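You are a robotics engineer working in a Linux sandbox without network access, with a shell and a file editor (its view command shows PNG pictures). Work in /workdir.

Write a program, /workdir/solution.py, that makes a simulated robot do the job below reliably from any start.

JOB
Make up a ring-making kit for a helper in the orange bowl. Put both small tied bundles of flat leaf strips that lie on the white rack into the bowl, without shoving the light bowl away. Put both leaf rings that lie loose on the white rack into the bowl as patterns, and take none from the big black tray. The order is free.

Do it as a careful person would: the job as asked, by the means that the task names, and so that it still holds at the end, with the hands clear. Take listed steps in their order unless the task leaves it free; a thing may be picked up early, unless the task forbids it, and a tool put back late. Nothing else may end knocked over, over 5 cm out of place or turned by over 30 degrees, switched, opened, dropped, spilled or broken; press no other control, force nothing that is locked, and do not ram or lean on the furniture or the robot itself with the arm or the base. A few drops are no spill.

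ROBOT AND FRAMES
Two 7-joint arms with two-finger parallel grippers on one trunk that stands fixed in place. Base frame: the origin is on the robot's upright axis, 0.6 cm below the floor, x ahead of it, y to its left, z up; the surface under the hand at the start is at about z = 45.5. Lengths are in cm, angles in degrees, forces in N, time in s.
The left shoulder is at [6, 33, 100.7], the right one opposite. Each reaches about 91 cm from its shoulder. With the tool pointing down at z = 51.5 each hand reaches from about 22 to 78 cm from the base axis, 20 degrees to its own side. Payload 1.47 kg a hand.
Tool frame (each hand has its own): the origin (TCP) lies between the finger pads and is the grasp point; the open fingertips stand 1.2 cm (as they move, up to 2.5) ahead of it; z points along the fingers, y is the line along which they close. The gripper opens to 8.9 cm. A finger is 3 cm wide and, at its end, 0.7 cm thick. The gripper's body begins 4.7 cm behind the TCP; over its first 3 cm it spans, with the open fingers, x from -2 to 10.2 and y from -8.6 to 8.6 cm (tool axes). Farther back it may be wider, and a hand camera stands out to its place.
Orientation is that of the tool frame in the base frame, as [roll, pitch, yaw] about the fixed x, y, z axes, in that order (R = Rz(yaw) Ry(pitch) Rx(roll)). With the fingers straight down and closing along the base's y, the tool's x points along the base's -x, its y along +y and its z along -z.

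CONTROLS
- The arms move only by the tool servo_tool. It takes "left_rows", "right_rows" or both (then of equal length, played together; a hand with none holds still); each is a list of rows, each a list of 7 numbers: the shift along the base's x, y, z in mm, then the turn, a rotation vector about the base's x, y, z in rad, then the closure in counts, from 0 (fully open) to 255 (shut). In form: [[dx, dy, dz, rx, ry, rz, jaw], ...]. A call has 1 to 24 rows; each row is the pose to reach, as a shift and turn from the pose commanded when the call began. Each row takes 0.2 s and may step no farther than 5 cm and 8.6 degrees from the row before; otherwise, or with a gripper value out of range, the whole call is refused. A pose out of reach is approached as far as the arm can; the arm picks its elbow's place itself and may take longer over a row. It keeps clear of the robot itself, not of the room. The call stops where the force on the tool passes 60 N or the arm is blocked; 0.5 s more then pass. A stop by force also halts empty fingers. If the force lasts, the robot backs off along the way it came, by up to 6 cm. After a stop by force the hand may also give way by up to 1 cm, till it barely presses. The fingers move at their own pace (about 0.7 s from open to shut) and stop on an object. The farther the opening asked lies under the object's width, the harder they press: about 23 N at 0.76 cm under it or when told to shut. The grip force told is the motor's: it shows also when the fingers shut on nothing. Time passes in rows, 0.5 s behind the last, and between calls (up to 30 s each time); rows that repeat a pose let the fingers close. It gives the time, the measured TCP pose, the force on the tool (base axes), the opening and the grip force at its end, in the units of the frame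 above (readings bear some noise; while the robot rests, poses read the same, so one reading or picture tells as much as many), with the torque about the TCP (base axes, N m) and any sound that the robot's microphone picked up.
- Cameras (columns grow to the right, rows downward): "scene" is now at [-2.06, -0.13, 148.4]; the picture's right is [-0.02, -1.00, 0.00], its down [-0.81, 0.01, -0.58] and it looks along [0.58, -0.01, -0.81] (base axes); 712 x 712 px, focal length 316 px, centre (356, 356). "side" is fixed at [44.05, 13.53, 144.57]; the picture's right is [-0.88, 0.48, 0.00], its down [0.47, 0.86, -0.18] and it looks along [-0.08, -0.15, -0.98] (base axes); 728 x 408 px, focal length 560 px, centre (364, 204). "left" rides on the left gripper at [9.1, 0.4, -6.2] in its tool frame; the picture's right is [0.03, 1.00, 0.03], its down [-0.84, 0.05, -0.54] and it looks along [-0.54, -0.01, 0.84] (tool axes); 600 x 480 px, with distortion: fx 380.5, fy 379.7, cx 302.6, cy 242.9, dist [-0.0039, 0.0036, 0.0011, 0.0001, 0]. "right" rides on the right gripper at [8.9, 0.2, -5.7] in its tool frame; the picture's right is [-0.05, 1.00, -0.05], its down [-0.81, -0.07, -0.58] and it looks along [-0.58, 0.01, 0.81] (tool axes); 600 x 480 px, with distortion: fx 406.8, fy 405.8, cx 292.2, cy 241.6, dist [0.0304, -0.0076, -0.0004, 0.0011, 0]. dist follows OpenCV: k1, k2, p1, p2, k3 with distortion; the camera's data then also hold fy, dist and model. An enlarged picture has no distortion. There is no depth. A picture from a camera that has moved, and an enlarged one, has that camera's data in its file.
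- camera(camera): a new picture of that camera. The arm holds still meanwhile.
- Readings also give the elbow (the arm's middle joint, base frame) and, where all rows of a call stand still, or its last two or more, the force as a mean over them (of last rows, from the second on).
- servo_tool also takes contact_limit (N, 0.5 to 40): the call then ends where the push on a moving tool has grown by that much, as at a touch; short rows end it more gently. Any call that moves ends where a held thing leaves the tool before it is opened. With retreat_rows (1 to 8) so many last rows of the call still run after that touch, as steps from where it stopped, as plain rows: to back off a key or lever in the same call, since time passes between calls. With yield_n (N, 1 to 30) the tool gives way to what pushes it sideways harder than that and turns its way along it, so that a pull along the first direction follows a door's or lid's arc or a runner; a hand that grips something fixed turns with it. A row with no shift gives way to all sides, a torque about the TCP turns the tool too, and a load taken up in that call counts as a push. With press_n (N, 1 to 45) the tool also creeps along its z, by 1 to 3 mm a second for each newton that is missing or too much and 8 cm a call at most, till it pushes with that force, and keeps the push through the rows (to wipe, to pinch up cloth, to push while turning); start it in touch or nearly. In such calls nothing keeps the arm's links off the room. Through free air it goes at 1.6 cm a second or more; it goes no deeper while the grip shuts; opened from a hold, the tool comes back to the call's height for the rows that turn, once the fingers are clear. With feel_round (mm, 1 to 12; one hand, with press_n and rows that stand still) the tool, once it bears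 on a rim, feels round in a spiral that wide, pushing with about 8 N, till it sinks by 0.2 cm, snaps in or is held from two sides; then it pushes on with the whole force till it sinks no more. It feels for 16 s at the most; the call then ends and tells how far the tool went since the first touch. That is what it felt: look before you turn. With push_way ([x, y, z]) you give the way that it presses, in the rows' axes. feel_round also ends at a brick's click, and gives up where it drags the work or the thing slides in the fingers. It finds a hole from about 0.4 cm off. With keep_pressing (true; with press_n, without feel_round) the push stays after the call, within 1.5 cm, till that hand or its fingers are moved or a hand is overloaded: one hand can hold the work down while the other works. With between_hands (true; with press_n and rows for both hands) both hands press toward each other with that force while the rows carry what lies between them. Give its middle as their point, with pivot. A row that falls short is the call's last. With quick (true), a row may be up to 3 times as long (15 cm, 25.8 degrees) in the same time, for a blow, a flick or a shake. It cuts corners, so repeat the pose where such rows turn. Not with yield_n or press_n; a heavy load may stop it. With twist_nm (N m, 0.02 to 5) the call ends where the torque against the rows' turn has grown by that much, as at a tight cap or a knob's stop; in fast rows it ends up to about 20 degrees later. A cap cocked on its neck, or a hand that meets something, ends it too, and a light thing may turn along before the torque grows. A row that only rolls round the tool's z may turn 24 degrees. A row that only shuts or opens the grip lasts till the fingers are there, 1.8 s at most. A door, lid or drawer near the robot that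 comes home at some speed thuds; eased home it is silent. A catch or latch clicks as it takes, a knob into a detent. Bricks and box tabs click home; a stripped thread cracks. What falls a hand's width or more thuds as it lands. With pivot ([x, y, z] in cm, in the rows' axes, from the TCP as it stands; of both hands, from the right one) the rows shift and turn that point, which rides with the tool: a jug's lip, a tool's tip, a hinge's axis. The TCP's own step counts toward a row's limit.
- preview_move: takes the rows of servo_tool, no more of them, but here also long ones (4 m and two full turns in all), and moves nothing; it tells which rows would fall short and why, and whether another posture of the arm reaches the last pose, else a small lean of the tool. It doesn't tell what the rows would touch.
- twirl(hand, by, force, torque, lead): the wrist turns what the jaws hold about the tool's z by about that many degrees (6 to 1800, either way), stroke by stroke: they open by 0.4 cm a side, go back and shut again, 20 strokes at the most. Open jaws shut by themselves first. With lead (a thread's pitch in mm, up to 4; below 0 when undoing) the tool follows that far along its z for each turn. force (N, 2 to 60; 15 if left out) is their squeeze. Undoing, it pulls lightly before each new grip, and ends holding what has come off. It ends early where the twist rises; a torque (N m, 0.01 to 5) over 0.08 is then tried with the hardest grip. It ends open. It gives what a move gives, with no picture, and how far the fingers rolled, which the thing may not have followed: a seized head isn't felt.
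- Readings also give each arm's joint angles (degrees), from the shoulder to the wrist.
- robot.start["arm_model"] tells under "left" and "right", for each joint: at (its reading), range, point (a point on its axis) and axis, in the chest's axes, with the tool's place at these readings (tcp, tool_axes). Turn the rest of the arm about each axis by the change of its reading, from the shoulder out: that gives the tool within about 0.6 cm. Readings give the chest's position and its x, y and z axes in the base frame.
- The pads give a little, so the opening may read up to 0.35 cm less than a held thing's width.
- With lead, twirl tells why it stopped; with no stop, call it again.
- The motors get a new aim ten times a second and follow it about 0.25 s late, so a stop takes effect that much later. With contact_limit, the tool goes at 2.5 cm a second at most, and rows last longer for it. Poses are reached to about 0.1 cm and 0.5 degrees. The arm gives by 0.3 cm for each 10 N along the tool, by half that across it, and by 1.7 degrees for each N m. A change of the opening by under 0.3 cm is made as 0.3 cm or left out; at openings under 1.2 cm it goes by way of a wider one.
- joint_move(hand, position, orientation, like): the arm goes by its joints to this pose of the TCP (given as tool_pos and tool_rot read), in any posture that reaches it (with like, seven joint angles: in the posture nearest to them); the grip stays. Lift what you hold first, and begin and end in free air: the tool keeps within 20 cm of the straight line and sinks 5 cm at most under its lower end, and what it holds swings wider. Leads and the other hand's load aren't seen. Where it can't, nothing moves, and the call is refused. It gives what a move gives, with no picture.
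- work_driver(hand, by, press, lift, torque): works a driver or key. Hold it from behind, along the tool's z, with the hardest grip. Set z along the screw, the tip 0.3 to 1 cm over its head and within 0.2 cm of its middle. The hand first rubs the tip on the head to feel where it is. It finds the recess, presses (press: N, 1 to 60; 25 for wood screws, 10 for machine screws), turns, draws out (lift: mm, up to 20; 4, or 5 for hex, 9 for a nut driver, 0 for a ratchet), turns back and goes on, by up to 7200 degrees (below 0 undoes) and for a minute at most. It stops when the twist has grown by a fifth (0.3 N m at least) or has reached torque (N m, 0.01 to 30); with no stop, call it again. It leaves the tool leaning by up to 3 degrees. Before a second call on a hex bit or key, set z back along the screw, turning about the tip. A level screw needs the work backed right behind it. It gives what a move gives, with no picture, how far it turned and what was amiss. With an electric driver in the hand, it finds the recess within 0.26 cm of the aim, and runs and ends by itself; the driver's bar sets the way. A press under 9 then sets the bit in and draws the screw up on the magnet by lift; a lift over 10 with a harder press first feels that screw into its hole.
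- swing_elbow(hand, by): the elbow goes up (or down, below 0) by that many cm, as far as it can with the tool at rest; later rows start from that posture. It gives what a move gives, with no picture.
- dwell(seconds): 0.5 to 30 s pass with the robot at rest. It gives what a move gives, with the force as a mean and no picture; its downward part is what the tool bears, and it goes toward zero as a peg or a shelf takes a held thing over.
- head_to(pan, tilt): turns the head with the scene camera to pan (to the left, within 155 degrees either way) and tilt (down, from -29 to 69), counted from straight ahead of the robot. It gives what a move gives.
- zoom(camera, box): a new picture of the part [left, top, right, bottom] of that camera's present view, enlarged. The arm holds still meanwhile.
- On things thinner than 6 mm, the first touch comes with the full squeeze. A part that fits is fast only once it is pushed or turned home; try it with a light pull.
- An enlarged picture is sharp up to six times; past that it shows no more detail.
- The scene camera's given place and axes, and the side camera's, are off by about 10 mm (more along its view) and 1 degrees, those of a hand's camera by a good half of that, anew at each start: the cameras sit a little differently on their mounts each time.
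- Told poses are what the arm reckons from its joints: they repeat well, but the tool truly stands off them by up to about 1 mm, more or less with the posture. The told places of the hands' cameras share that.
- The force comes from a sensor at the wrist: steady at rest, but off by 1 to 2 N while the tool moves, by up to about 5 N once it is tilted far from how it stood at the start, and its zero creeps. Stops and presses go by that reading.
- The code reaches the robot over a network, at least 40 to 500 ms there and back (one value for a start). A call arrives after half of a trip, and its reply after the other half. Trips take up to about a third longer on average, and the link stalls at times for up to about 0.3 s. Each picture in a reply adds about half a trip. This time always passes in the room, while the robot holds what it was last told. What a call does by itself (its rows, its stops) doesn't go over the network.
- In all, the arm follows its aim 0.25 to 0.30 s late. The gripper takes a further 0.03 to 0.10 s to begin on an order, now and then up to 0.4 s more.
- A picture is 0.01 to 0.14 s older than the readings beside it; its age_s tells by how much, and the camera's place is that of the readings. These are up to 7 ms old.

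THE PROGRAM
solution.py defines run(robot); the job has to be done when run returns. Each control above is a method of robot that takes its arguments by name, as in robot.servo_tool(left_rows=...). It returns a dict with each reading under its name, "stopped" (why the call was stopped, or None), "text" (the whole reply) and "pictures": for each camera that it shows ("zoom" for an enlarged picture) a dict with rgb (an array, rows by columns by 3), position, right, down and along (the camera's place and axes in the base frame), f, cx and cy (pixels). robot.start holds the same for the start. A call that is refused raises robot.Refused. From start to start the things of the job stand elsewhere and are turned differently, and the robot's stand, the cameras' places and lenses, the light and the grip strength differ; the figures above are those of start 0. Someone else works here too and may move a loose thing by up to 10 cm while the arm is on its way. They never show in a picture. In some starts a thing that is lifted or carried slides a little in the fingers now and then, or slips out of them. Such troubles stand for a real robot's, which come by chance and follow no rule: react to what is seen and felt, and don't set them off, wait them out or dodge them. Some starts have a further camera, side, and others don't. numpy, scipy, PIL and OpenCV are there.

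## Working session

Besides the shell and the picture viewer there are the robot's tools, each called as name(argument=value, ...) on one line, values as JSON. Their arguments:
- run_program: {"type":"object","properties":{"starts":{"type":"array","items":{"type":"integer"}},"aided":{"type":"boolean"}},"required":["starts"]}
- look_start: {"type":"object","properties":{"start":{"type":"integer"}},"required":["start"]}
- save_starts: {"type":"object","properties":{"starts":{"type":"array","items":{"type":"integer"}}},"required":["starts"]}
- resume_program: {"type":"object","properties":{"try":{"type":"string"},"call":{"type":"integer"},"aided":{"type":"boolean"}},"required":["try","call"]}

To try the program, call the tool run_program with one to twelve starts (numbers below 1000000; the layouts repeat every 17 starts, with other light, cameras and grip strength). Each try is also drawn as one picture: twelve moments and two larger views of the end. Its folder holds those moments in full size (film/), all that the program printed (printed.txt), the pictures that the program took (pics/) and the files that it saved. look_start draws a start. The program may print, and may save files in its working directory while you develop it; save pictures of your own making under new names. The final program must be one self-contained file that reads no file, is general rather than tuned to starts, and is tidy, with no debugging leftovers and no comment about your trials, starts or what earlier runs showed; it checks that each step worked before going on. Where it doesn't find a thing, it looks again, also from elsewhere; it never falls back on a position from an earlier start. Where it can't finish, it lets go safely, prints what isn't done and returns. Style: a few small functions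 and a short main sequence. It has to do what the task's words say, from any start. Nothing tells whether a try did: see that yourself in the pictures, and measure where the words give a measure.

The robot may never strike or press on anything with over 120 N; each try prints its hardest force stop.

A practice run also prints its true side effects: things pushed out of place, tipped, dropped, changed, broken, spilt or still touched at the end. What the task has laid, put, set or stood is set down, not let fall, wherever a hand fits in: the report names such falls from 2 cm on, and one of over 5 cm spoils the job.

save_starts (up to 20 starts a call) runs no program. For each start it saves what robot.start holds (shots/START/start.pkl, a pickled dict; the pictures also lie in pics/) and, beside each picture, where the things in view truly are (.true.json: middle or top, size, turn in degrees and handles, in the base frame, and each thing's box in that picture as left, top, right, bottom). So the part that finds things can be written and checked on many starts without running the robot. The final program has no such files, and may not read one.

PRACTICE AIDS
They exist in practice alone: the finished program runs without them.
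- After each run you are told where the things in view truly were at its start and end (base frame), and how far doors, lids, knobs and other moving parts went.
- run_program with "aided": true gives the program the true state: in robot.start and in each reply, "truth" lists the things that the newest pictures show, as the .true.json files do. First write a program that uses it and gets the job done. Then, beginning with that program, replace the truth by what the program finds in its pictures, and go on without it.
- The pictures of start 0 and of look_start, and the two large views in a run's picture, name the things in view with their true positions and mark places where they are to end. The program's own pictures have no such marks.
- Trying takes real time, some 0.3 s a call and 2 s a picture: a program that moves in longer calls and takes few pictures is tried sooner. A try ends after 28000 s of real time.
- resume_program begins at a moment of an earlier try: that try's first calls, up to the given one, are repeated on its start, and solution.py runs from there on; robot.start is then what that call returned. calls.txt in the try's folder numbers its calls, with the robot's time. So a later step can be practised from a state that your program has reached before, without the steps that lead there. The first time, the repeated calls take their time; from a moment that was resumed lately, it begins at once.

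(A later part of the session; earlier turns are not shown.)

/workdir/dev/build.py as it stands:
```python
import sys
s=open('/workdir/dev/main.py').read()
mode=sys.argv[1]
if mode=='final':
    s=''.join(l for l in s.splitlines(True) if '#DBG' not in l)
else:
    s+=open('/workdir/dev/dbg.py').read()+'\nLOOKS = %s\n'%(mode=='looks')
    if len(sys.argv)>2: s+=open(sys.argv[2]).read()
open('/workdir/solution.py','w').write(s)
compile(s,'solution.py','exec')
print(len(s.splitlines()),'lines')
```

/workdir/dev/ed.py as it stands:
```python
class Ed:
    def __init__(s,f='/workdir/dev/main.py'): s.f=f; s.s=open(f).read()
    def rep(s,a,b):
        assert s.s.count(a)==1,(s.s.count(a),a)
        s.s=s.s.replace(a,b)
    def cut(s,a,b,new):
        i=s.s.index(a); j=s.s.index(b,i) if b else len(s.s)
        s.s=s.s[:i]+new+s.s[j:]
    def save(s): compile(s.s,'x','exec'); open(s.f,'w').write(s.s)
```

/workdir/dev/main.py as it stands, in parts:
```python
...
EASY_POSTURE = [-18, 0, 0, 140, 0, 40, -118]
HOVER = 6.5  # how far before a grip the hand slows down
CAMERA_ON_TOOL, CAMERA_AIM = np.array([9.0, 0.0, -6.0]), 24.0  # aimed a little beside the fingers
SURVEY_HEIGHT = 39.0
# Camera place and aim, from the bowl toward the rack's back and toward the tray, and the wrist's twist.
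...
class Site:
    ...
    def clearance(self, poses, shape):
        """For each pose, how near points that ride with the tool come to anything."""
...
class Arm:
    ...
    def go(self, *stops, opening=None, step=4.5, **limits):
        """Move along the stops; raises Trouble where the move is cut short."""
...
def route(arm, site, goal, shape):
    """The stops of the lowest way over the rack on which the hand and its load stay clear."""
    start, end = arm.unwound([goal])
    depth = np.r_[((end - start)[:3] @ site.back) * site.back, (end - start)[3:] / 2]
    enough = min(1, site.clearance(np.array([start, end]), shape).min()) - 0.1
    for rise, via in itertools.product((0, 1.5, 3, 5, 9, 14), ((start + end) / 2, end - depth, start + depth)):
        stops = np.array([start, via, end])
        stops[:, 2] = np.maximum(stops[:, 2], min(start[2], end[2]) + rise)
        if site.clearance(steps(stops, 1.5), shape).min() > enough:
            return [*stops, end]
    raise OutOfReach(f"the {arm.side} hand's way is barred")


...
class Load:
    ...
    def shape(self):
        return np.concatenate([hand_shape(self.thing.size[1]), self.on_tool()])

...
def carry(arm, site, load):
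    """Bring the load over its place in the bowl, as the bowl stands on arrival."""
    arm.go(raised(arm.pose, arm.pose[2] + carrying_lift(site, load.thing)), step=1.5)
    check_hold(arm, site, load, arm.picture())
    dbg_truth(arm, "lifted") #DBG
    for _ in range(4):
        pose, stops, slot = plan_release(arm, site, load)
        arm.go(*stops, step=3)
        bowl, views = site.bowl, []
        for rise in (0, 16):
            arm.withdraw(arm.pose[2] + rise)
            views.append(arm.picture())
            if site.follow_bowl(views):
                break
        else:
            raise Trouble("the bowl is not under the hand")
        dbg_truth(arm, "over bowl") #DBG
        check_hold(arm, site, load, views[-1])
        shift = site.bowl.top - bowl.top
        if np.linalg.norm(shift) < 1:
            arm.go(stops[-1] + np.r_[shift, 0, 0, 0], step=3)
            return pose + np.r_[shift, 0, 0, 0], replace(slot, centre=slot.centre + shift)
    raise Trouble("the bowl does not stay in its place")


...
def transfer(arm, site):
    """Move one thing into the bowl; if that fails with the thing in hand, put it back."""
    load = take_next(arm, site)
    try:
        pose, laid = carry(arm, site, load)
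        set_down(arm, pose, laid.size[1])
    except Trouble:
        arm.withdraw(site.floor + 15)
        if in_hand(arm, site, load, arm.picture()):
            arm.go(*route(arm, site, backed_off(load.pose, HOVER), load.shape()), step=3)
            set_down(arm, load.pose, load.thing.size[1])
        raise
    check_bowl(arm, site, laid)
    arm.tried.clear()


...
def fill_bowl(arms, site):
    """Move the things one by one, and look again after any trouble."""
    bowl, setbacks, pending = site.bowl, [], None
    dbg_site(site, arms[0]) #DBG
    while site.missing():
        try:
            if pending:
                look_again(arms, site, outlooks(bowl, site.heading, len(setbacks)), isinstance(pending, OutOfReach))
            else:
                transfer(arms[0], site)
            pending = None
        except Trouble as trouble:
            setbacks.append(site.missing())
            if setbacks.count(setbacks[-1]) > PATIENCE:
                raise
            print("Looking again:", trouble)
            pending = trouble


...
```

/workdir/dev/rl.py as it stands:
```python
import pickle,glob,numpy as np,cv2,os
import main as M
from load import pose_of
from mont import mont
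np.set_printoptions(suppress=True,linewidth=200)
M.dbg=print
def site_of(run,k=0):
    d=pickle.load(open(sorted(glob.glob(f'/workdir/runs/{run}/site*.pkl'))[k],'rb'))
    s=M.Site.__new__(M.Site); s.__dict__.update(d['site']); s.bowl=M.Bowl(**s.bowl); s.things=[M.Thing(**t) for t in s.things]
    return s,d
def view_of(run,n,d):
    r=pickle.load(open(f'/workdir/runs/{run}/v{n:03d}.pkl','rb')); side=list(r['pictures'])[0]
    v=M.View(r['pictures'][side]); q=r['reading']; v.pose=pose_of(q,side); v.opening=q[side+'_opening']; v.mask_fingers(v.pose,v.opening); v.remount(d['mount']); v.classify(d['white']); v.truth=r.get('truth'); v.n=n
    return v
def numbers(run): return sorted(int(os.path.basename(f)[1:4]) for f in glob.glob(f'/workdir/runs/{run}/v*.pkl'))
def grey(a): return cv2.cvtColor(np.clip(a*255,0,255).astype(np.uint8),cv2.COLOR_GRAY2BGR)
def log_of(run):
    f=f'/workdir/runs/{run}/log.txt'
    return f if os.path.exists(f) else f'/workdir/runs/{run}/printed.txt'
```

```bash
cd /workdir; for d in runs/058_*; do echo $d; cat $d/printed.txt | cut -c1-220; done; grep -l "left the tool\|left the fingers" runs/*/printed.txt | wc -l; grep -c "" /dev/null; cat dev/dbg.py; cat dev/falls.py | head -30
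```

```text
runs/058_start108
ring 0.91 3  3.20/1.1 1.7 1.6(1.2) L8 1.8(0.8)
ring 0.91 1.5  3.20/1.2 1.6 1.6(0.8) L14 1.7(0.8)
ring 0.875 3  3.16/0.6 1.8 2.7(0.7) 3.2(0.6)
ring 0.91 3  3.16/1.8 1.8 1.8(1.6) L15 2.1(1.3)
ring 0.91 1.5  3.24/0.8 1.7 L0 L2 L4 L6 1.8(0.4) L8 L10 L12 L14 1.9(0.4)
ring 0.875 3  3.08/0.4 2.1 2.0(1.0) 2.0(1.5)
bundle 0.5 3  3.08/26.5 1.6 2.4(27.3) 2.9(26.6) 3.5(26.8) stopped in row 1
runs/058_start113
ring 0.91 3  3.69/1.3 1.5 L4 LOST j [20.8, 44.7] stopped in row 6
ring 0.91 1.5  3.63/1.5 2.2 L0 L2 L4 L6 2.6(0.6) L8 L10 L12 L14 3.3(0.9)
ring 0.875 3  3.53/0.8 1.8 L0 L2 L4 L6 2.4(0.6) L8 L10 L12 L14 3.7(1.1)
ring 0.91 3  3.72/2.1 2.3 L0 L2 L4 L6 2.6(1.4) L8 L10 L11 L12 L14 2.5(1.6)
ring 0.91 1.5  3.69/1.2 1.6 L0 L2 L4 L6 2.0(0.6) L8 L10 L12 L14 2.6(0.9)
ring 0.875 3  3.63/2.6 2.3 L0 L2 L4 L6 2.3(1.9) L8 L10 L12 L14 LOST j [5.6, 43.9] stopped in row 6
bundle 0.5 3  3.32/18.8 1.6 3.3(19.3) 3.4(19.0) L18 LOST j [-59.2, 39.7] stopped in row 6
runs/058_start114
ring 0.91 3  3.72/0.9 1.4 1.4(0.9) 1.5(0.8)
ring 0.91 1.5  3.72/1.4 1.5 1.6(1.6) L11 LOST j [0.7, 46.2] stopped in row 1
ring 0.875 3  3.56/1.9 2.0 L0 L1 LOST j [16.6, 13.2] stopped in row 4
ring 0.91 3 side 3.72/1.7 L 8.2 L0 LOST j [38.4, 42.8] the right arm fe
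ring 0.91 1.5  3.72/2.3 1.3 L0 L2 L4 L6 1.4(1.7) L8 L10 L12 L14 1.4(1.5)
ring 0.875 3  3.60/2.4 1.1 L0 L2 L4 L6 1.2(1.8) L8 L10 L12 L14 1.2(2.1)
bundle 0.5 3  3.56/27.3 2.5 L5 LOST j [-16.2, 17.8] stopped in row 6
runs/058_start19
ring 0.91 3  3.67/2.0 1.6 1.6(1.2) L8 LOST j [11.0, 48.3] stopped in row 6
ring 0.91 1.5  3.46/1.0 2.2 L0 L2 L4 L6 2.8(1.2) L8 L10 L12 L14 4.0(1.9)
ring 0.875 3  3.31/2.2 2.0 L0 L2 L4 L6 3.0(1.7) L8 L10 L12 L14 3.0(1.8)
ring 0.91 3  3.49/1.4 1.8 L0 L2 L4 L6 1.9(1.8) L8 L10 L12 L14 1.9(0.9)
ring 0.91 1.5  3.46/1.7 1.9 L0 L2 L4 L6 1.9(1.3) L8 L10 L12 L14 1.9(1.1)
ring 0.875 3  3.53/3.0 1.9 L0 L2 L4 L6 1.9(3.6) L8 L10 L12 L14 1.9(3.1)
bundle 0.5 3  3.38/22.5 1.4 2.4(22.6) 2.3(23.2) 2.6(22.3)
14
0


# debugging aids
import pickle as _pickle
np.set_printoptions(suppress=True, linewidth=220)
_S = {"truth": [], "log": [], "n": 0, "last": {}}

import builtins as _b
def print(*a):
    with open("log.txt", "a") as f: _b.print(*a, file=f)
    if str(a[0]).startswith(("Looking", "Stopping", "Not in", "Both")): _b.print(*a)

def dbg(*a): print(*a)

class _Spy:
    def __init__(s, robot): s._r = robot; s.start = robot.start; s.Refused = robot.Refused
    def __getattr__(s, name):
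        f = getattr(s._r, name)
        def g(**kw):
            r = f(**kw); _S["n"] += 1
            if r.get("pictures"):
                if "truth" in r: _S["truth"] = r["truth"]
                _pickle.dump(dict(r, reading=_S["last"]), open("v%03d.pkl" % _S["n"], "wb"))
            elif "left_tool_pos" in r or "right_tool_pos" in r: _S["last"] = {k: v for k, v in r.items() if k != "truth"}
            return r
        return g

def dbg_start(robot): return _Spy(robot)

def dbg_move(arm, goal):
    r = arm.reading
    snd = [v for k, v in r.items() if "sound" in k or "hear" in k]
    print("  #%d t%.0f" % (_S["n"], r["clock"]), arm.side[0], goal.round(1), "err %.2f" % np.linalg.norm(arm.pose[:3] - goal[:3]), np.round(arm.read("joint angles")).astype(int), "F", arm.read("wrist_force"), "open", arm.read("opening"), arm.read("grip_force"), r["stopped"] or "", *snd)

def _task():
    return [t for t in _S["truth"] if t["name"] in ("leaf ring", "fresh strip bundle", "orange bowl")]

def dbg_thing(tag, t):
    c = [u for u in _task() if t.kind in u["name"]]
    u = min(c, key=lambda u: np.linalg.norm(u["centre"] - t.centre)) if c else None
    print(tag, "#%d" % _S["n"], t.kind, t.centre.round(2), t.angles.round(), "score %.2f" % t.score, *(("err", (t.centre - u["centre"]).round(2), "yaw", u["yaw"], "tilt", u["tilt"]) if u else ()))

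def dbg_look(arm, tag):
    if not LOOKS: return
    arm.picture(); dbg_truth(arm, tag)

def dbg_truth(arm, tag):
    p = arm.pose[:3]
    print(tag, "#%d" % _S["n"], "tcp", p, *["| %s %s yaw %s tilt %s z %s" % (t["name"][-4:], t["centre"], t["yaw"], t["tilt"], t["foot_top_z"]) for t in _task() if np.linalg.norm((t["centre"] - p)[:2]) < 6])

def dbg_site(site, arm):
    print("SITE", arm.side, "floor %.2f" % site.floor, "bowl", site.bowl.top.round(2), round(site.bowl.radius, 2), "rim", site.rim.round(1), site.heading, "mount", arm.mount.round(2))
    for t in site.things: print("  ", t.kind, t.centre.round(2), t.angles.round(), round(t.score, 2), t.size.round(2))
    d = dict(site.__dict__); d["bowl"] = site.bowl.__dict__; d["things"] = [t.__dict__ for t in site.things]
    _pickle.dump(dict(site=d, mount=arm.mount, white=arm.white, side=arm.side), open("site%03d.pkl" % _S["n"], "wb"))
"""Fall at release, and what the bowl did meanwhile."""
from rl import *; import re,sys
for run in sorted(os.path.basename(r) for a in sys.argv[1:] for r in glob.glob(f'/workdir/runs/{a}*')):
    N=numbers(run); out=[]
    T=lambda n:pickle.load(open(f'/workdir/runs/{run}/v{n:03d}.pkl','rb'))
    for l in open(log_of(run)):
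        m=re.match(r'close look #(\d+) (\w+)',l)
        if m: name={'ring':'leaf ring','bundle':'fresh strip bundle'}[m[2]]
        m=re.match(r'lowered #(\d+) tcp \[(.*?)\]',l)
        if m:
            i=N.index(int(m[1])); p=np.array(m[2].split(),float)-[0,0,1.5]
            try:
                a,b,c=(T(N[i+k])['truth'] for k in (-1,0,1))
                near=lambda ts,nm,p:min((t for t in ts if t['name']==nm),key=lambda t:np.linalg.norm(t['centre']-np.array(p)))
                u=near(b,name,p); v=near(c,name,u['centre']); B=[near(x,'orange bowl',p) for x in (a,b,c)]
                out.append('%s %.1f'%(name[-4],u['centre'][2]-v['centre'][2])+(' (bowl tilt %d, %.1f cm, %d deg)'%(B[1]['tilt'],np.linalg.norm(np.subtract(B[2]['centre'],B[0]['centre'])),B[2]['yaw']-B[0]['yaw']) if B[1]['tilt'] or B[2]['centre']!=B[0]['centre'] else ''))
            except Exception: out.append('?')
    print(run[4:],' | '.join(out))
```

```bash
cd /workdir; for d in runs/0*; do if grep -q "Both rings\|Not in the bowl" $d/printed.txt 2>/dev/null; then echo -n "$(basename $d): "; grep "^Looking again" $d/printed.txt | sed 's/Looking again: //; s/stopped in row /r/; s/; the commanded.*//; s/ (\(left\|right\) hand)//; s/the held thing left the tool/LEFT/' | cut -c1-40 | uniq | tr '\n' '|'; echo; fi; done | grep -v ": $" | cut -c1-200; for d in runs/0*; do grep -l "Both rings\|Not in the bowl" $d/printed.txt; done | wc -l
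```

```text
013_start27: r1: the force on the tool passed its lim|no further bundle shows on the rack|the left hand has no clear way to what i|no further bundle shows on the rack|the left hand has no clear way to
014_start25: r2: the force on the tool changed by as |r7: the arm was blocked (arm near the ro|
015_start25: the bundle had to be drawn into the open|
016_start17: the bundle had to be drawn into the open|
016_start18: the bundle has shifted in the fingers|
016_start19: the ring has left the fingers|the fingers got no proper hold of the ri|the ring had to be drawn into the open|the bundle or the bowl is no longer wher|the bundle has shifted in the finger
016_start26: r2: the arm was blocked (arm near the ro|the bundle has shifted in the fingers|
016_start29: r2: the force on the tool changed by as |
016_start32: the bundle has shifted in the fingers|
022_start19: r2: the force on the tool changed by as |the right hand has no clear way to what |the left hand has no clear way to what i|the right hand has no clear way to what |the left hand has no cl
022_start26: the bundle has shifted in the fingers|
022_start34: the bundle or the bowl is no longer wher|the bowl is not under the hand|
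023_start36: the bundle or the bowl is no longer wher|
023_start37: the bundle or the bowl is no longer wher|
023_start39: the bundle had to be drawn into the open|
024_start102: the bundle or the bowl is no longer wher|the bundle had to be drawn into the open|
024_start103: the bundle or the bowl is no longer wher|the bundle had to be drawn into the open|
024_start107: the bundle had to be drawn into the open|
024_start108: r6: LEFT|
024_start110: r2: LEFT|
024_start111: the bundle or the bowl is no longer wher|
037_start110: the bundle or the bowl is no longer wher|
037_start41: r5: LEFT|the fingers got no proper hold of the ri|the ring had to be drawn into the open|the fingers got no proper hold of the ri|
043_start41: the ring had to be drawn into the open|the bundle or the bowl is no longer wher|
044_start44: TEST DROP of the ring at 0.18|TEST DROP of the bundle at 0.71|
044_start45: TEST DROP of the ring at -0.19|the bundle or the bowl is no longer wher|TEST DROP of the bundle at -0.39|
044_start46: TEST DROP of the ring at 0.62|the bundle has shifted in the fingers|TEST DROP of the bundle at 0.62|the right hand has no clear way to what |the left hand has no clear way to what i|the r
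044_start47: TEST DROP of the ring at -0.09|TEST DROP of the bundle at 0.03|the bundle has shifted in the fingers|
044_start48: r5: LEFT|TEST DROP of the bundle at 0.59|no further bundle shows on the rack|
044_start49: TEST DROP of the ring at -0.08|TEST DROP of the bundle at 0.04|the bundle or the bowl is no longer wher|the bundle had to be drawn into the open|r3: the force on the tool changed by as |t
048_start47: the bundle or the bowl is no longer wher|a bundle does not show in the bowl where|
048_start49: a bundle does not show in the bowl where|
049_start112: r3: LEFT|the bundle or the bowl is no longer wher|the bundle has shifted in the fingers|
049_start113: r9: LEFT|no further ring shows on the rack|
049_start114: r5: LEFT|r3: LEFT|
049_start115: the bundle has shifted in the fingers|
66grep: runs/002_start10/printed.txt: No such file or directory
```

```bash
cd /workdir/dev; python3 - <<'E'
from ed import Ed
e=Ed()
e.rep('''    depth = np.r_[((end - start)[:3] @ site.back) * site.back, (end - start)[3:] / 2]
    enough = min(1, site.clearance(np.array([start, end]), shape).min()) - 0.1
    for rise, via in itertools.product((0, 1.5, 3, 5, 9, 14), ((start + end) / 2, end - depth, start + depth)):
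        stops = np.array([start, via, end])
''','''    span = (end - start)[:3]
    corner = np.r_[(span @ site.back) * site.back - span / 2, 0, 0, 0]
    enough = min(1, site.clearance(np.array([start, end]), shape).min()) - 0.1
    for rise, detour in itertools.product((0, 1.5, 3, 5, 9, 14), (0, -0.3, 0.3, -0.6, 0.6, -1, 1)):
        stops = np.array([start, (start + end) / 2 + detour * corner, end])
''')
e.rep('''        arm.go(*stops, step=3)
        bowl, views''','''        arm.go(*stops, step=CARRYING_STEP)
        bowl, views''')
e.rep('''arm.go(stops[-1] + np.r_[shift, 0, 0, 0], step=3)''','''arm.go(stops[-1] + np.r_[shift, 0, 0, 0], step=CARRYING_STEP)''')
e.rep('''load.shape()), step=3)''','''load.shape()), step=CARRYING_STEP)''')
e.rep('''HOVER = 6.5  # how far before a grip the hand slows down
''','''HOVER = 6.5  # how far before a grip the hand slows down
CARRYING_STEP = 2.0  # how far a loaded hand goes in one row
''')
e.save()
E
cd ..; python3 dev/build.py final; grep -n -i "dbg\|truth\|TEST\b\|open(" solution.py; python3 -c "import solution"; diff dev/final_v2.py solution.py; cp solution.py dev/final_v3.py; cp dev/main.py dev/main_v9.py
```

```text
1172 lines
21a22
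> CARRYING_STEP = 2.0  # how far a loaded hand goes in one row
808c809,810
<     depth = np.r_[((end - start)[:3] @ site.back) * site.back, (end - start)[3:] / 2]
---
>     span = (end - start)[:3]
>     corner = np.r_[(span @ site.back) * site.back - span / 2, 0, 0, 0]
810,811c812,813
<     for rise, via in itertools.product((0, 1.5, 3, 5, 9, 14), ((start + end) / 2, end - depth, start + depth)):
<         stops = np.array([start, via, end])
---
>     for rise, detour in itertools.product((0, 1.5, 3, 5, 9, 14), (0, -0.3, 0.3, -0.6, 0.6, -1, 1)):
>         stops = np.array([start, (start + end) / 2 + detour * corner, end])
1045c1047
<         arm.go(*stops, step=3)
---
>         arm.go(*stops, step=CARRYING_STEP)
1057c1059
<             arm.go(stops[-1] + np.r_[shift, 0, 0, 0], step=3)
---
>             arm.go(stops[-1] + np.r_[shift, 0, 0, 0], step=CARRYING_STEP)
1096c1098
<             arm.go(*route(arm, site, backed_off(load.pose, HOVER), load.shape()), step=3)
---
>             arm.go(*route(arm, site, backed_off(load.pose, HOVER), load.shape()), step=CARRYING_STEP)
```

run_program(starts=[118,119,120,121,122,123,124,125,126,127,128,129])

```text
start 118: the program ran to its end; ended at 251 s after 166 calls; force stops 0; side effects: none; picture: runs/059_start118/film.png
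truly, at the start (base frame, cm): fresh strip bundle middle [34.7, -10.9, 45.8], turned -5.0 degrees; orange bowl middle [35.3, 12.7, 47.6], turned -101.0 degrees; fresh strip bundle middle [47.3, -5.5, 45.8], turned 4.0 degrees; leaf ring middle [51.2, -13.5, 46.2], turned -110.0 degrees; leaf ring middle [65.0, -10.5, 46.3], turned -91.0 degrees; leaf strip middle [65.5, 15.5, 56.1], turned -70.0 degrees; leaf strip middle [68.8, 17.2, 55.9], turned -104.0 degrees; leaf strip middle [71.9, 18.5, 57.2], turned -120.0 degrees; leaf strip middle [69.8, 13.5, 56.1], turned -130.0 degrees; leaf strip middle [67.6, 14.3, 55.3], turned -170.0 degrees; leaf strip middle [65.6, 22.3, 55.9], turned -85.0 degrees; leaf strip middle [69.3, 15.0, 55.6], turned -75.0 degrees; leaf strip middle [65.5, 23.8, 55.7], turned -68.0 degrees; leaf strip middle [71.3, 23.5, 57.3], turned -121.0 degrees; leaf strip middle [65.9, 25.6, 56.2], turned -112.0 degrees; leaf strip middle [59.2, 13.6, 53.2], turned -99.0 degrees
truly, at the end (base frame, cm): fresh strip bundle middle [33.2, 14.0, 50.6], turned 36.0 degrees; orange bowl middle [35.3, 12.7, 47.6], turned -101.0 degrees; fresh strip bundle middle [35.6, 9.5, 49.9], turned 43.0 degrees; leaf ring middle [32.9, 11.8, 46.9], turned -163.0 degrees; leaf ring middle [34.8, 15.3, 46.9], turned -25.0 degrees; leaf strip middle [59.2, 13.6, 53.2], turned -99.0 degrees; leaf strip middle [58.6, 17.8, 53.1], turned -89.0 degrees; leaf strip middle [65.5, 15.5, 56.1], turned -70.0 degrees; leaf strip middle [67.6, 14.3, 55.3], turned -170.0 degrees; leaf strip middle [65.6, 22.3, 55.9], turned -85.0 degrees; leaf strip middle [59.5, 26.4, 53.0], turned -82.0 degrees; leaf strip middle [69.8, 13.5, 56.1], turned -130.0 degrees; leaf strip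 middle [68.8, 17.2, 55.9], turned -104.0 degrees; leaf strip middle [69.3, 15.0, 55.6], turned -75.0 degrees; big strip bundle middle [60.4, 19.4, 48.9], turned -87.0 degrees; leaf strip middle [65.5, 23.8, 55.7], turned -68.0 degrees
Both rings and both bundles are in the bowl.

start 119: the program ran to its end; ended at 250 s after 165 calls; force stops 0; side effects: none; picture: runs/059_start119/film.png
truly, at the start (base frame, cm): fresh strip bundle middle [37.6, -5.1, 46.9], turned 9.0 degrees; orange bowl middle [38.2, 19.8, 48.8], turned -86.0 degrees; fresh strip bundle middle [36.8, 4.2, 46.9], turned -178.0 degrees; leaf ring middle [52.4, -2.6, 47.2], turned -81.0 degrees; leaf ring middle [68.7, -2.6, 47.4], turned -90.0 degrees; leaf ring middle [57.4, -29.3, 53.8], turned -6.0 degrees; leaf ring middle [69.9, -23.2, 54.3], turned 84.0 degrees; leaf ring middle [61.5, -25.8, 51.6], turned -123.0 degrees; leaf ring middle [56.2, -25.2, 51.5], turned 121.0 degrees; leaf ring middle [57.1, -20.6, 51.3], turned -156.0 degrees; leaf ring middle [63.8, -35.1, 54.6], turned -11.0 degrees; leaf ring middle [49.4, -29.3, 53.4], turned 169.0 degrees; leaf ring middle [52.2, -19.9, 51.2], turned 42.0 degrees; leaf ring middle [48.5, -17.2, 53.0], turned 173.0 degrees; leaf ring middle [53.4, -30.7, 51.8], turned 173.0 degrees; leaf ring middle [52.5, -34.4, 52.9], turned -179.0 degrees
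truly, at the end (base frame, cm): fresh strip bundle middle [40.0, 17.0, 51.5], turned 65.0 degrees; orange bowl middle [38.2, 19.8, 48.8], turned -86.0 degrees; fresh strip bundle middle [35.2, 20.0, 51.5], turned -122.0 degrees; leaf ring middle [35.5, 18.6, 48.0], turned 8.0 degrees; leaf ring middle [39.0, 16.8, 48.0], turned -138.0 degrees; leaf strip middle [61.7, 25.9, 54.7], turned -88.0 degrees; leaf strip middle [65.4, 23.5, 57.4], turned -120.0 degrees; leaf strip middle [62.5, 35.1, 54.5], turned -81.0 degrees; leaf strip middle [68.7, 23.5, 57.8], turned -69.0 degrees; leaf strip middle [65.3, 36.8, 57.1], turned -86.0 degrees; leaf strip middle [68.8, 31.0, 57.6], turned -84.0 degrees; leaf strip middle [68.6, 32.6, 57.4], turned -67.0 degrees; leaf strip middle [69.0, 34.4, 57.9], turned -111.0 degrees; cabbage seedling middle [48.7, 35.3, 52.5], turned -90.0 degrees; big strip bundle middle [63.6, 27.6, 50.2], turned -86.0 degrees; leaf strip middle [70.9, 22.3, 57.0], turned -169.0 degrees
Both rings and both bundles are in the bowl.

start 120: the program ran to its end; ended at 252 s after 166 calls; force stops 0; side effects: none; picture: runs/059_start120/film.png
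truly, at the start (base frame, cm): fresh strip bundle middle [34.7, -7.4, 45.5], turned -10.0 degrees; orange bowl middle [34.5, 14.7, 47.3], turned -70.0 degrees; fresh strip bundle middle [40.8, 0.2, 45.5], turned 7.0 degrees; leaf ring middle [50.6, -7.2, 46.1], turned -87.0 degrees; leaf ring middle [64.6, -7.3, 46.1], turned -89.0 degrees; leaf strip middle [64.1, 26.9, 55.8], turned -83.0 degrees; leaf strip middle [60.9, 20.0, 55.7], turned -119.0 degrees; leaf strip middle [64.2, 20.1, 56.0], turned -68.0 degrees; leaf strip middle [64.3, 30.3, 56.1], turned -110.0 degrees; leaf ring middle [66.1, -28.0, 53.0], turned 85.0 degrees; leaf strip middle [64.0, 28.5, 55.6], turned -66.0 degrees; leaf strip middle [69.9, 28.4, 57.3], turned -119.0 degrees; leaf strip middle [70.7, 23.3, 57.1], turned -118.0 degrees; leaf strip middle [67.5, 21.9, 55.8], turned -101.0 degrees; leaf ring middle [53.6, -34.3, 52.6], turned -5.0 degrees; leaf strip middle [60.5, 32.7, 55.3], turned -85.0 degrees
truly, at the end (base frame, cm): fresh strip bundle middle [32.3, 17.6, 50.9], turned 20.0 degrees; orange bowl middle [34.6, 14.7, 47.3], turned -70.0 degrees; fresh strip bundle middle [35.2, 12.3, 49.6], turned -121.0 degrees; leaf ring middle [31.9, 13.8, 46.7], turned -88.0 degrees; leaf ring middle [33.6, 17.3, 46.7], turned -26.0 degrees; leaf strip middle [60.9, 20.0, 55.7], turned -119.0 degrees; leaf strip middle [57.5, 22.2, 53.0], turned -87.0 degrees; leaf strip middle [64.2, 20.1, 56.0], turned -68.0 degrees; leaf strip middle [66.5, 18.9, 55.2], turned -168.0 degrees; leaf strip middle [69.5, 15.3, 56.3], turned -138.0 degrees; leaf strip middle [68.7, 18.2, 56.0], turned -127.0 degrees; leaf strip middle [64.1, 26.9, 55.8], turned -83.0 degrees; leaf strip middle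 [67.5, 21.9, 55.8], turned -101.0 degrees; leaf strip middle [53.0, 5.4, 44.5], turned 3.0 degrees; big strip bundle middle [59.2, 23.8, 48.7], turned -85.0 degrees; leaf strip middle [58.1, 30.9, 53.0], turned -80.0 degrees
Both rings and both bundles are in the bowl.

start 121: the program ran to its end; ended at 294 s after 166 calls; force stops 0; side effects: none; picture: runs/059_start121/film.png
truly, at the start (base frame, cm): fresh strip bundle middle [37.8, -11.3, 44.9], turned 6.0 degrees; orange bowl middle [38.8, 11.8, 46.7], turned -100.0 degrees; fresh strip bundle middle [50.6, -2.5, 44.9], turned 1.0 degrees; leaf ring middle [54.0, -10.8, 45.2], turned -73.0 degrees; leaf ring middle [68.3, -8.7, 45.3], turned -89.0 degrees; leaf ring middle [57.7, -35.0, 51.6], turned -5.0 degrees; leaf ring middle [49.9, -35.1, 51.2], turned 170.0 degrees; leaf ring middle [53.1, -40.0, 50.7], turned -178.0 degrees; leaf ring middle [42.4, -35.9, 53.0], turned -160.0 degrees; leaf ring middle [64.0, -40.5, 52.3], turned -10.0 degrees; leaf ring middle [53.9, -36.4, 49.6], turned 174.0 degrees; leaf ring middle [54.8, -45.3, 51.2], turned -150.0 degrees; leaf ring middle [43.8, -28.7, 52.2], turned 6.0 degrees; leaf ring middle [56.5, -31.0, 49.3], turned 123.0 degrees; leaf strip middle [64.5, 16.7, 55.2], turned -119.0 degrees; leaf strip middle [67.8, 16.7, 55.5], turned -68.0 degrees
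truly, at the end (base frame, cm): fresh strip bundle middle [37.6, 14.2, 49.6], turned -180.0 degrees; orange bowl middle [38.9, 11.7, 46.7], turned -100.0 degrees; fresh strip bundle middle [37.7, 8.7, 49.4], turned 12.0 degrees; leaf ring middle [36.4, 10.9, 45.9], turned -116.0 degrees; leaf ring middle [38.3, 14.4, 46.1], turned -53.0 degrees; leaf strip middle [64.5, 16.7, 55.2], turned -119.0 degrees; leaf strip middle [60.9, 18.9, 52.5], turned -87.0 degrees; leaf strip middle [67.8, 16.7, 55.5], turned -68.0 degrees; leaf strip middle [69.9, 15.5, 54.8], turned -168.0 degrees; leaf strip middle [72.1, 14.8, 55.6], turned -128.0 degrees; leaf strip middle [73.0, 11.9, 55.9], turned -138.0 degrees; leaf strip middle [71.5, 16.2, 55.0], turned -73.0 degrees; leaf strip middle [71.0, 18.6, 55.4], turned -101.0 degrees; leaf strip middle [67.6, 24.1, 55.4], turned -83.0 degrees; leaf strip middle [57.0, 3.6, 43.7], turned 3.0 degrees; big strip bundle middle [62.7, 20.6, 48.1], turned -85.0 degrees
Both rings and both bundles are in the bowl.

start 122: the program ran to its end; ended at 260 s after 167 calls; force stops 0; side effects: none; picture: runs/059_start122/film.png
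truly, at the start (base frame, cm): fresh strip bundle middle [37.9, -1.5, 44.7], turned 174.0 degrees; orange bowl middle [35.8, 21.9, 46.5], turned -72.0 degrees; fresh strip bundle middle [35.1, 6.5, 44.7], turned 3.0 degrees; leaf ring middle [53.1, 2.7, 45.1], turned -82.0 degrees; leaf ring middle [65.1, 1.1, 45.1], turned -87.0 degrees; leaf ring middle [41.1, -19.5, 52.0], turned 7.0 degrees; leaf ring middle [46.0, -14.0, 50.6], turned 175.0 degrees; leaf ring middle [40.9, -14.7, 49.6], turned 68.0 degrees; leaf ring middle [39.7, -26.7, 52.8], turned -159.0 degrees; leaf ring middle [44.0, -16.9, 48.5], turned 25.0 degrees; leaf ring middle [49.7, -16.5, 48.9], turned 44.0 degrees; leaf ring middle [47.3, -25.8, 51.0], turned 172.0 degrees; leaf ring middle [42.2, -11.4, 47.6], turned -116.0 degrees; leaf ring middle [38.4, -22.3, 49.6], turned -144.0 degrees; leaf ring middle [38.9, -18.4, 48.3], turned 33.0 degrees; leaf ring middle [46.9, -11.9, 47.4], turned -134.0 degrees
truly, at the end (base frame, cm): fresh strip bundle middle [33.0, 22.1, 49.2], turned -122.0 degrees; orange bowl middle [35.8, 21.9, 46.5], turned -72.0 degrees; fresh strip bundle middle [36.6, 20.4, 48.9], turned 58.0 degrees; leaf ring middle [32.9, 21.6, 45.7], turned 61.0 degrees; leaf ring middle [36.6, 18.9, 45.7], turned -156.0 degrees; leaf strip middle [57.2, 28.6, 52.3], turned -86.0 degrees; leaf strip middle [60.8, 26.4, 55.0], turned -118.0 degrees; leaf strip middle [64.1, 26.5, 55.3], turned -67.0 degrees; leaf strip middle [57.6, 37.7, 52.3], turned -79.0 degrees; leaf strip middle [66.3, 25.4, 54.6], turned -166.0 degrees; big strip bundle middle [58.9, 30.3, 47.9], turned -84.0 degrees; leaf strip middle [67.4, 28.5, 55.2], turned -100.0 degrees; cabbage seedling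 middle [44.1, 37.3, 50.1], turned -87.0 degrees; leaf strip middle [68.5, 24.7, 55.4], turned -127.0 degrees; cabbage seedling middle [43.5, 39.6, 52.5], turned -87.0 degrees; leaf strip middle [57.8, 46.2, 52.3], turned -67.0 degrees
Both rings and both bundles are in the bowl.

start 123: the program ran to its end; ended at 254 s after 168 calls; force stops 0; side effects: none; picture: runs/059_start123/film.png
truly, at the start (base frame, cm): fresh strip bundle middle [41.5, -8.6, 41.3], turned -4.0 degrees; orange bowl middle [39.5, 11.3, 43.0], turned -106.0 degrees; fresh strip bundle middle [40.4, -2.3, 41.3], turned -9.0 degrees; leaf ring middle [54.6, -9.1, 41.6], turned -106.0 degrees; leaf ring middle [67.9, -11.8, 41.6], turned -93.0 degrees; leaf ring middle [32.6, -28.8, 48.6], turned -143.0 degrees; leaf ring middle [43.9, -28.7, 48.0], turned 2.0 degrees; leaf ring middle [42.0, -35.1, 48.8], turned -164.0 degrees; leaf ring middle [44.1, -24.2, 45.9], turned 62.0 degrees; leaf ring middle [37.7, -25.7, 45.3], turned -154.0 degrees; leaf ring middle [41.2, -31.0, 45.8], turned -150.0 degrees; leaf ring middle [48.8, -24.0, 46.7], turned 170.0 degrees; leaf ring middle [42.0, -27.5, 44.6], turned 28.0 degrees; leaf ring middle [35.7, -31.2, 45.2], turned -5.0 degrees; leaf ring middle [32.4, -26.5, 45.0], turned -22.0 degrees; leaf ring middle [40.0, -21.5, 43.9], turned 112.0 degrees
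truly, at the end (base frame, cm): fresh strip bundle middle [39.6, 14.2, 45.4], turned -37.0 degrees; orange bowl middle [39.5, 11.2, 43.0], turned -106.0 degrees; fresh strip bundle middle [37.2, 10.0, 45.4], turned -29.0 degrees; leaf ring middle [36.9, 10.5, 42.2], turned 179.0 degrees; leaf ring middle [38.2, 13.7, 42.2], turned -41.0 degrees; leaf strip middle [66.0, 11.8, 50.9], turned -124.0 degrees; leaf strip middle [62.9, 14.1, 48.4], turned -91.0 degrees; leaf strip middle [69.0, 11.6, 51.1], turned -72.0 degrees; leaf strip middle [70.9, 10.4, 50.5], turned -172.0 degrees; leaf strip middle [69.4, 18.5, 51.1], turned -87.0 degrees; leaf strip middle [72.9, 9.6, 51.3], turned -132.0 degrees; leaf strip middle [64.0, 22.5, 48.4], turned -84.0 degrees; leaf strip middle [72.5, 10.9, 50.7], turned -77.0 degrees; leaf strip middle [72.2, 13.2, 51.0], turned -106.0 degrees; leaf strip middle [73.5, 6.8, 51.5], turned -142.0 degrees; leaf strip middle [69.4, 19.9, 50.9], turned -70.0 degrees
Both rings and both bundles are in the bowl.

start 124: the program ran to its end; ended at 241 s after 166 calls; force stops 0; side effects: none; picture: runs/059_start124/film.png
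truly, at the start (base frame, cm): fresh strip bundle middle [36.6, -8.7, 39.2], turned -5.0 degrees; orange bowl middle [36.2, 13.0, 40.9], turned -80.0 degrees; fresh strip bundle middle [35.9, -0.5, 39.2], turned 176.0 degrees; leaf ring middle [48.3, -5.8, 39.5], turned -81.0 degrees; leaf ring middle [62.9, -6.0, 39.5], turned -92.0 degrees; leaf ring middle [45.1, -18.8, 44.5], turned 173.0 degrees; leaf ring middle [40.6, -23.6, 45.7], turned 5.0 degrees; leaf ring middle [40.7, -19.3, 43.6], turned 66.0 degrees; leaf ring middle [43.4, -21.3, 42.7], turned 22.0 degrees; leaf ring middle [48.4, -21.2, 43.0], turned 42.0 degrees; leaf ring middle [42.0, -16.4, 41.8], turned -118.0 degrees; leaf ring middle [46.0, -17.0, 41.6], turned -136.0 degrees; leaf ring middle [39.2, -29.9, 46.5], turned -161.0 degrees; leaf ring middle [51.7, -16.5, 42.5], turned 90.0 degrees; leaf ring middle [38.8, -22.5, 42.5], turned 31.0 degrees; leaf ring middle [34.6, -21.0, 43.1], turned -151.0 degrees
truly, at the end (base frame, cm): fresh strip bundle middle [35.6, 15.1, 43.2], turned -11.0 degrees; orange bowl middle [36.3, 12.9, 40.9], turned -80.0 degrees; fresh strip bundle middle [34.5, 10.9, 43.2], turned 177.0 degrees; leaf ring middle [33.8, 11.9, 40.2], turned -92.0 degrees; leaf ring middle [34.8, 15.1, 40.5], turned -48.0 degrees; leaf strip middle [59.7, 16.4, 48.5], turned -121.0 degrees; leaf strip middle [56.6, 18.4, 46.1], turned -88.0 degrees; leaf strip middle [62.6, 16.3, 48.7], turned -69.0 degrees; leaf strip middle [64.5, 15.3, 48.1], turned -169.0 degrees; leaf strip middle [66.5, 14.6, 48.8], turned -129.0 degrees; leaf strip middle [67.2, 12.0, 49.1], turned -139.0 degrees; leaf strip middle [65.9, 15.9, 48.3], turned -74.0 degrees; leaf strip middle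 [65.6, 18.0, 48.6], turned -103.0 degrees; leaf strip middle [62.6, 23.0, 48.6], turned -84.0 degrees; leaf strip middle [62.5, 24.3, 48.4], turned -67.0 degrees; leaf strip middle [57.3, 26.5, 46.1], turned -81.0 degrees
Both rings and both bundles are in the bowl.

start 125: the program ran to its end; ended at 261 s after 165 calls; force stops 0; side effects: none; picture: runs/059_start125/film.png
truly, at the start (base frame, cm): fresh strip bundle middle [35.9, -8.3, 41.8], turned -4.0 degrees; orange bowl middle [35.7, 13.8, 43.5], turned -89.0 degrees; fresh strip bundle middle [37.5, -0.8, 41.8], turned -179.0 degrees; leaf ring middle [49.3, -7.9, 42.1], turned -103.0 degrees; leaf ring middle [62.8, -6.5, 42.2], turned -89.0 degrees; leaf ring middle [44.8, -19.7, 47.1], turned 173.0 degrees; leaf ring middle [40.2, -24.6, 48.4], turned 6.0 degrees; leaf ring middle [40.2, -20.2, 46.3], turned 66.0 degrees; leaf ring middle [48.1, -22.1, 45.6], turned 42.0 degrees; leaf ring middle [52.4, -22.7, 45.7], turned -156.0 degrees; leaf ring middle [42.9, -22.2, 45.3], turned 23.0 degrees; leaf ring middle [51.5, -17.3, 45.1], turned 90.0 degrees; leaf ring middle [45.6, -30.5, 47.5], turned 170.0 degrees; leaf ring middle [38.8, -31.1, 49.2], turned -160.0 degrees; leaf ring middle [52.7, -30.4, 47.9], turned -6.0 degrees; leaf ring middle [45.7, -17.8, 44.2], turned -135.0 degrees
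truly, at the end (base frame, cm): fresh strip bundle middle [37.3, 16.0, 45.8], turned -1.0 degrees; orange bowl middle [35.8, 13.8, 43.5], turned -89.0 degrees; fresh strip bundle middle [33.6, 11.8, 45.9], turned 169.0 degrees; leaf ring middle [33.3, 12.6, 42.7], turned -127.0 degrees; leaf ring middle [38.3, 14.4, 42.7], turned -32.0 degrees; leaf strip middle [59.4, 16.6, 51.2], turned -120.0 degrees; leaf strip middle [56.2, 18.6, 48.8], turned -88.0 degrees; leaf strip middle [62.4, 16.5, 51.5], turned -69.0 degrees; leaf strip middle [64.3, 15.5, 50.9], turned -168.0 degrees; leaf strip middle [66.3, 14.8, 51.6], turned -128.0 degrees; leaf strip middle [67.1, 12.1, 51.9], turned -139.0 degrees; leaf strip middle [65.8, 16.1, 51.1], turned -74.0 degrees; leaf strip middle [62.3, 23.3, 51.4], turned -83.0 degrees; leaf strip middle [65.4, 18.3, 51.4], turned -102.0 degrees; leaf strip middle [62.2, 24.7, 51.2], turned -67.0 degrees; leaf strip middle [56.8, 26.9, 48.8], turned -80.0 degrees
Both rings and both bundles are in the bowl.

start 126: the program ran to its end; ended at 309 s after 168 calls; force stops 0; side effects: none; picture: runs/059_start126/film.png
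truly, at the start (base frame, cm): fresh strip bundle middle [37.1, -0.3, 43.9], turned 21.0 degrees; orange bowl middle [34.7, 23.0, 45.6], turned -91.0 degrees; fresh strip bundle middle [35.2, 6.5, 43.9], turned 17.0 degrees; leaf ring middle [53.3, 0.7, 44.3], turned -85.0 degrees; leaf ring middle [65.4, 2.7, 44.4], turned -86.0 degrees; leaf ring middle [47.0, -12.4, 49.7], turned 177.0 degrees; leaf ring middle [42.3, -18.0, 51.1], turned 9.0 degrees; leaf strip middle [57.0, 29.6, 51.0], turned -85.0 degrees; leaf strip middle [60.6, 27.5, 53.6], turned -116.0 degrees; leaf ring middle [50.7, -14.8, 48.1], turned 46.0 degrees; leaf ring middle [54.1, -9.4, 47.5], turned 93.0 degrees; leaf ring middle [55.4, -15.2, 48.2], turned -153.0 degrees; leaf ring middle [42.1, -13.2, 48.8], turned 69.0 degrees; leaf ring middle [56.2, -23.5, 50.6], turned -3.0 degrees; leaf ring middle [45.2, -15.3, 47.8], turned 26.0 degrees; leaf ring middle [54.8, -19.7, 48.3], turned 125.0 degrees
truly, at the end (base frame, cm): fresh strip bundle middle [32.1, 22.5, 48.0], turned 65.0 degrees; orange bowl middle [34.6, 23.0, 45.6], turned -91.0 degrees; fresh strip bundle middle [36.4, 21.1, 48.1], turned 71.0 degrees; leaf ring middle [31.4, 21.0, 45.4], turned -20.0 degrees; leaf ring middle [35.5, 20.3, 44.9], turned -149.0 degrees; leaf strip middle [57.0, 29.6, 51.0], turned -85.0 degrees; leaf strip middle [60.6, 27.5, 53.6], turned -116.0 degrees; leaf strip middle [57.2, 38.1, 50.9], turned -77.0 degrees; leaf strip middle [63.9, 27.9, 53.9], turned -65.0 degrees; cabbage seedling middle [44.0, 37.7, 49.3], turned -86.0 degrees; big strip bundle middle [58.6, 31.3, 46.9], turned -83.0 degrees; cabbage seedling middle [43.3, 40.0, 51.6], turned -86.0 degrees; leaf strip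 middle [66.0, 26.9, 53.2], turned -165.0 degrees; leaf strip middle [67.0, 29.9, 53.7], turned -99.0 degrees; cabbage seedling middle [45.4, 40.0, 51.2], turned -86.0 degrees; long-leaved seedling middle [38.3, 39.5, 51.6], turned -86.0 degrees
Both rings and both bundles are in the bowl.

start 127: the program ran to its end; ended at 246 s after 168 calls; force stops 0; side effects: none; picture: runs/059_start127/film.png
truly, at the start (base frame, cm): fresh strip bundle middle [39.3, 0.4, 41.7], turned 180.0 degrees; orange bowl middle [37.9, 21.8, 43.4], turned -75.0 degrees; fresh strip bundle middle [40.9, 8.0, 41.7], turned 9.0 degrees; leaf ring middle [55.0, 0.8, 42.0], turned -97.0 degrees; leaf ring middle [69.0, 3.5, 42.0], turned -89.0 degrees; leaf strip middle [59.8, 27.5, 48.7], turned -82.0 degrees; leaf strip middle [63.2, 25.8, 51.2], turned -114.0 degrees; leaf strip middle [59.6, 35.7, 48.8], turned -75.0 degrees; leaf strip middle [61.8, 37.5, 50.9], turned -80.0 degrees; leaf strip middle [66.2, 26.0, 51.4], turned -63.0 degrees; leaf strip middle [65.4, 32.7, 51.4], turned -78.0 degrees; leaf strip middle [65.2, 34.1, 51.2], turned -61.0 degrees; leaf strip middle [65.3, 35.7, 51.6], turned -105.0 degrees; leaf strip middle [68.2, 25.1, 50.8], turned -162.0 degrees; big strip bundle middle [61.2, 29.1, 44.7], turned -80.0 degrees; cabbage seedling middle [47.5, 34.5, 46.7], turned -83.0 degrees
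truly, at the end (base frame, cm): fresh strip bundle middle [35.0, 22.6, 45.9], turned -135.0 degrees; orange bowl middle [38.0, 21.9, 43.4], turned -75.0 degrees; fresh strip bundle middle [39.5, 19.3, 45.9], turned 60.0 degrees; leaf ring middle [35.3, 21.2, 42.7], turned -93.0 degrees; leaf ring middle [38.6, 19.1, 42.7], turned -171.0 degrees; leaf strip middle [59.8, 27.5, 48.7], turned -82.0 degrees; leaf strip middle [63.2, 25.8, 51.2], turned -114.0 degrees; leaf strip middle [59.6, 35.7, 48.8], turned -75.0 degrees; leaf strip middle [61.8, 37.5, 50.9], turned -80.0 degrees; leaf strip middle [65.4, 32.7, 51.4], turned -78.0 degrees; leaf strip middle [66.2, 26.0, 51.4], turned -63.0 degrees; leaf strip middle [65.2, 34.1, 51.2], turned -61.0 degrees; leaf strip middle [65.3, 35.7, 51.6], turned -105.0 degrees; cabbage seedling middle [47.5, 34.5, 46.7], turned -83.0 degrees; cabbage seedling middle [46.8, 36.6, 48.8], turned -83.0 degrees; big strip bundle middle [61.2, 29.1, 44.7], turned -80.0 degrees
Both rings and both bundles are in the bowl.

start 128: the program ran to its end; ended at 418 s after 232 calls; force stops 0; side effects: none; picture: runs/059_start128/film.png
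truly, at the start (base frame, cm): fresh strip bundle middle [42.0, -6.5, 45.0], turned 7.0 degrees; orange bowl middle [38.0, 16.3, 46.8], turned -77.0 degrees; fresh strip bundle middle [36.4, 3.1, 45.0], turned 175.0 degrees; leaf ring middle [55.7, -4.2, 45.4], turned -81.0 degrees; leaf ring middle [67.7, -4.9, 45.4], turned -89.0 degrees; leaf strip middle [64.0, 20.3, 55.2], turned -119.0 degrees; leaf strip middle [60.4, 22.5, 52.5], turned -87.0 degrees; leaf strip middle [67.2, 20.2, 55.5], turned -68.0 degrees; leaf ring middle [43.4, -24.7, 52.2], turned 6.0 degrees; leaf ring middle [48.3, -19.3, 50.8], turned 174.0 degrees; leaf strip middle [67.1, 27.6, 55.4], turned -83.0 degrees; leaf strip middle [69.3, 19.1, 54.8], turned -168.0 degrees; leaf strip middle [66.9, 29.1, 55.2], turned -66.0 degrees; leaf strip middle [70.5, 22.2, 55.4], turned -102.0 degrees; leaf strip middle [67.2, 30.9, 55.7], turned -110.0 degrees; leaf strip middle [71.5, 18.4, 55.6], turned -128.0 degrees
truly, at the end (base frame, cm): fresh strip bundle middle [39.3, 18.9, 49.6], turned -51.0 degrees; orange bowl middle [38.0, 16.3, 46.8], turned -77.0 degrees; fresh strip bundle middle [35.3, 15.0, 49.5], turned 141.0 degrees; leaf ring middle [39.3, 18.2, 46.0], turned -60.0 degrees; leaf ring middle [35.2, 15.1, 46.0], turned -49.0 degrees; leaf strip middle [64.0, 20.3, 55.2], turned -119.0 degrees; leaf strip middle [60.4, 22.5, 52.5], turned -87.0 degrees; leaf strip middle [67.2, 20.2, 55.5], turned -68.0 degrees; leaf strip middle [69.3, 19.1, 54.8], turned -168.0 degrees; leaf strip middle [71.5, 18.4, 55.6], turned -128.0 degrees; leaf strip middle [72.4, 15.5, 55.9], turned -138.0 degrees; leaf strip middle [70.9, 19.8, 55.0], turned -73.0 degrees; leaf strip middle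 [67.1, 27.6, 55.4], turned -83.0 degrees; leaf strip middle [57.4, 7.7, 44.4], turned 9.0 degrees; leaf strip middle [70.5, 22.2, 55.4], turned -102.0 degrees; leaf strip middle [55.4, 5.8, 44.1], turned 12.0 degrees
Looking again: the bundle has shifted in the fingers
Both rings and both bundles are in the bowl.

start 129: the program ran to its end; ended at 347 s after 215 calls; force stops 0; side effects: none; picture: runs/059_start129/film.png
truly, at the start (base frame, cm): fresh strip bundle middle [60.8, 37.1, 45.3], turned 67.0 degrees; orange bowl middle [38.9, 35.6, 47.1], turned -2.0 degrees; fresh strip bundle middle [52.0, 35.4, 45.3], turned 74.0 degrees; leaf ring middle [61.2, 50.9, 45.8], turned 2.0 degrees; leaf ring middle [63.1, 64.3, 45.8], turned -2.0 degrees; leaf strip middle [35.4, 58.7, 52.6], turned -1.0 degrees; leaf strip middle [37.8, 62.0, 55.2], turned -32.0 degrees; leaf strip middle [26.8, 59.7, 52.4], turned 7.0 degrees; leaf strip middle [25.2, 62.4, 54.9], turned 2.0 degrees; leaf strip middle [37.8, 65.3, 55.5], turned 19.0 degrees; leaf strip middle [27.8, 65.9, 55.7], turned -23.0 degrees; cabbage seedling middle [25.9, 46.5, 50.7], turned -2.0 degrees; big strip bundle middle [33.9, 60.4, 48.4], turned 1.0 degrees; leaf strip middle [39.1, 67.4, 54.8], turned -81.0 degrees; cabbage seedling middle [23.6, 46.1, 53.1], turned -2.0 degrees; leaf strip middle [36.2, 68.6, 55.3], turned -15.0 degrees
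truly, at the end (base frame, cm): fresh strip bundle middle [40.9, 33.7, 50.2], turned 76.0 degrees; orange bowl middle [38.7, 35.3, 47.1], turned -3.0 degrees; fresh strip bundle middle [35.4, 34.3, 49.5], turned 67.0 degrees; leaf ring middle [40.6, 36.8, 46.4], turned -13.0 degrees; leaf ring middle [40.2, 33.0, 46.4], turned -31.0 degrees; leaf strip middle [37.8, 62.0, 55.2], turned -32.0 degrees; leaf strip middle [35.4, 58.7, 52.6], turned -1.0 degrees; leaf strip middle [37.8, 65.3, 55.5], turned 19.0 degrees; leaf strip middle [26.8, 59.7, 52.4], turned 7.0 degrees; leaf strip middle [25.2, 62.4, 54.9], turned 2.0 degrees; leaf strip middle [39.1, 67.4, 54.8], turned -81.0 degrees; leaf strip middle [27.8, 65.9, 55.7], turned -23.0 degrees; leaf strip middle [36.2, 68.6, 55.3], turned -15.0 degrees; big strip bundle middle [33.9, 60.4, 48.4], turned 1.0 degrees; leaf strip middle [39.9, 69.5, 55.6], turned -41.0 degrees; leaf strip middle [43.0, 70.1, 55.8], turned -51.0 degrees
Looking again: the bundle or the bowl is no longer where it was
Both rings and both bundles are in the bowl.
```

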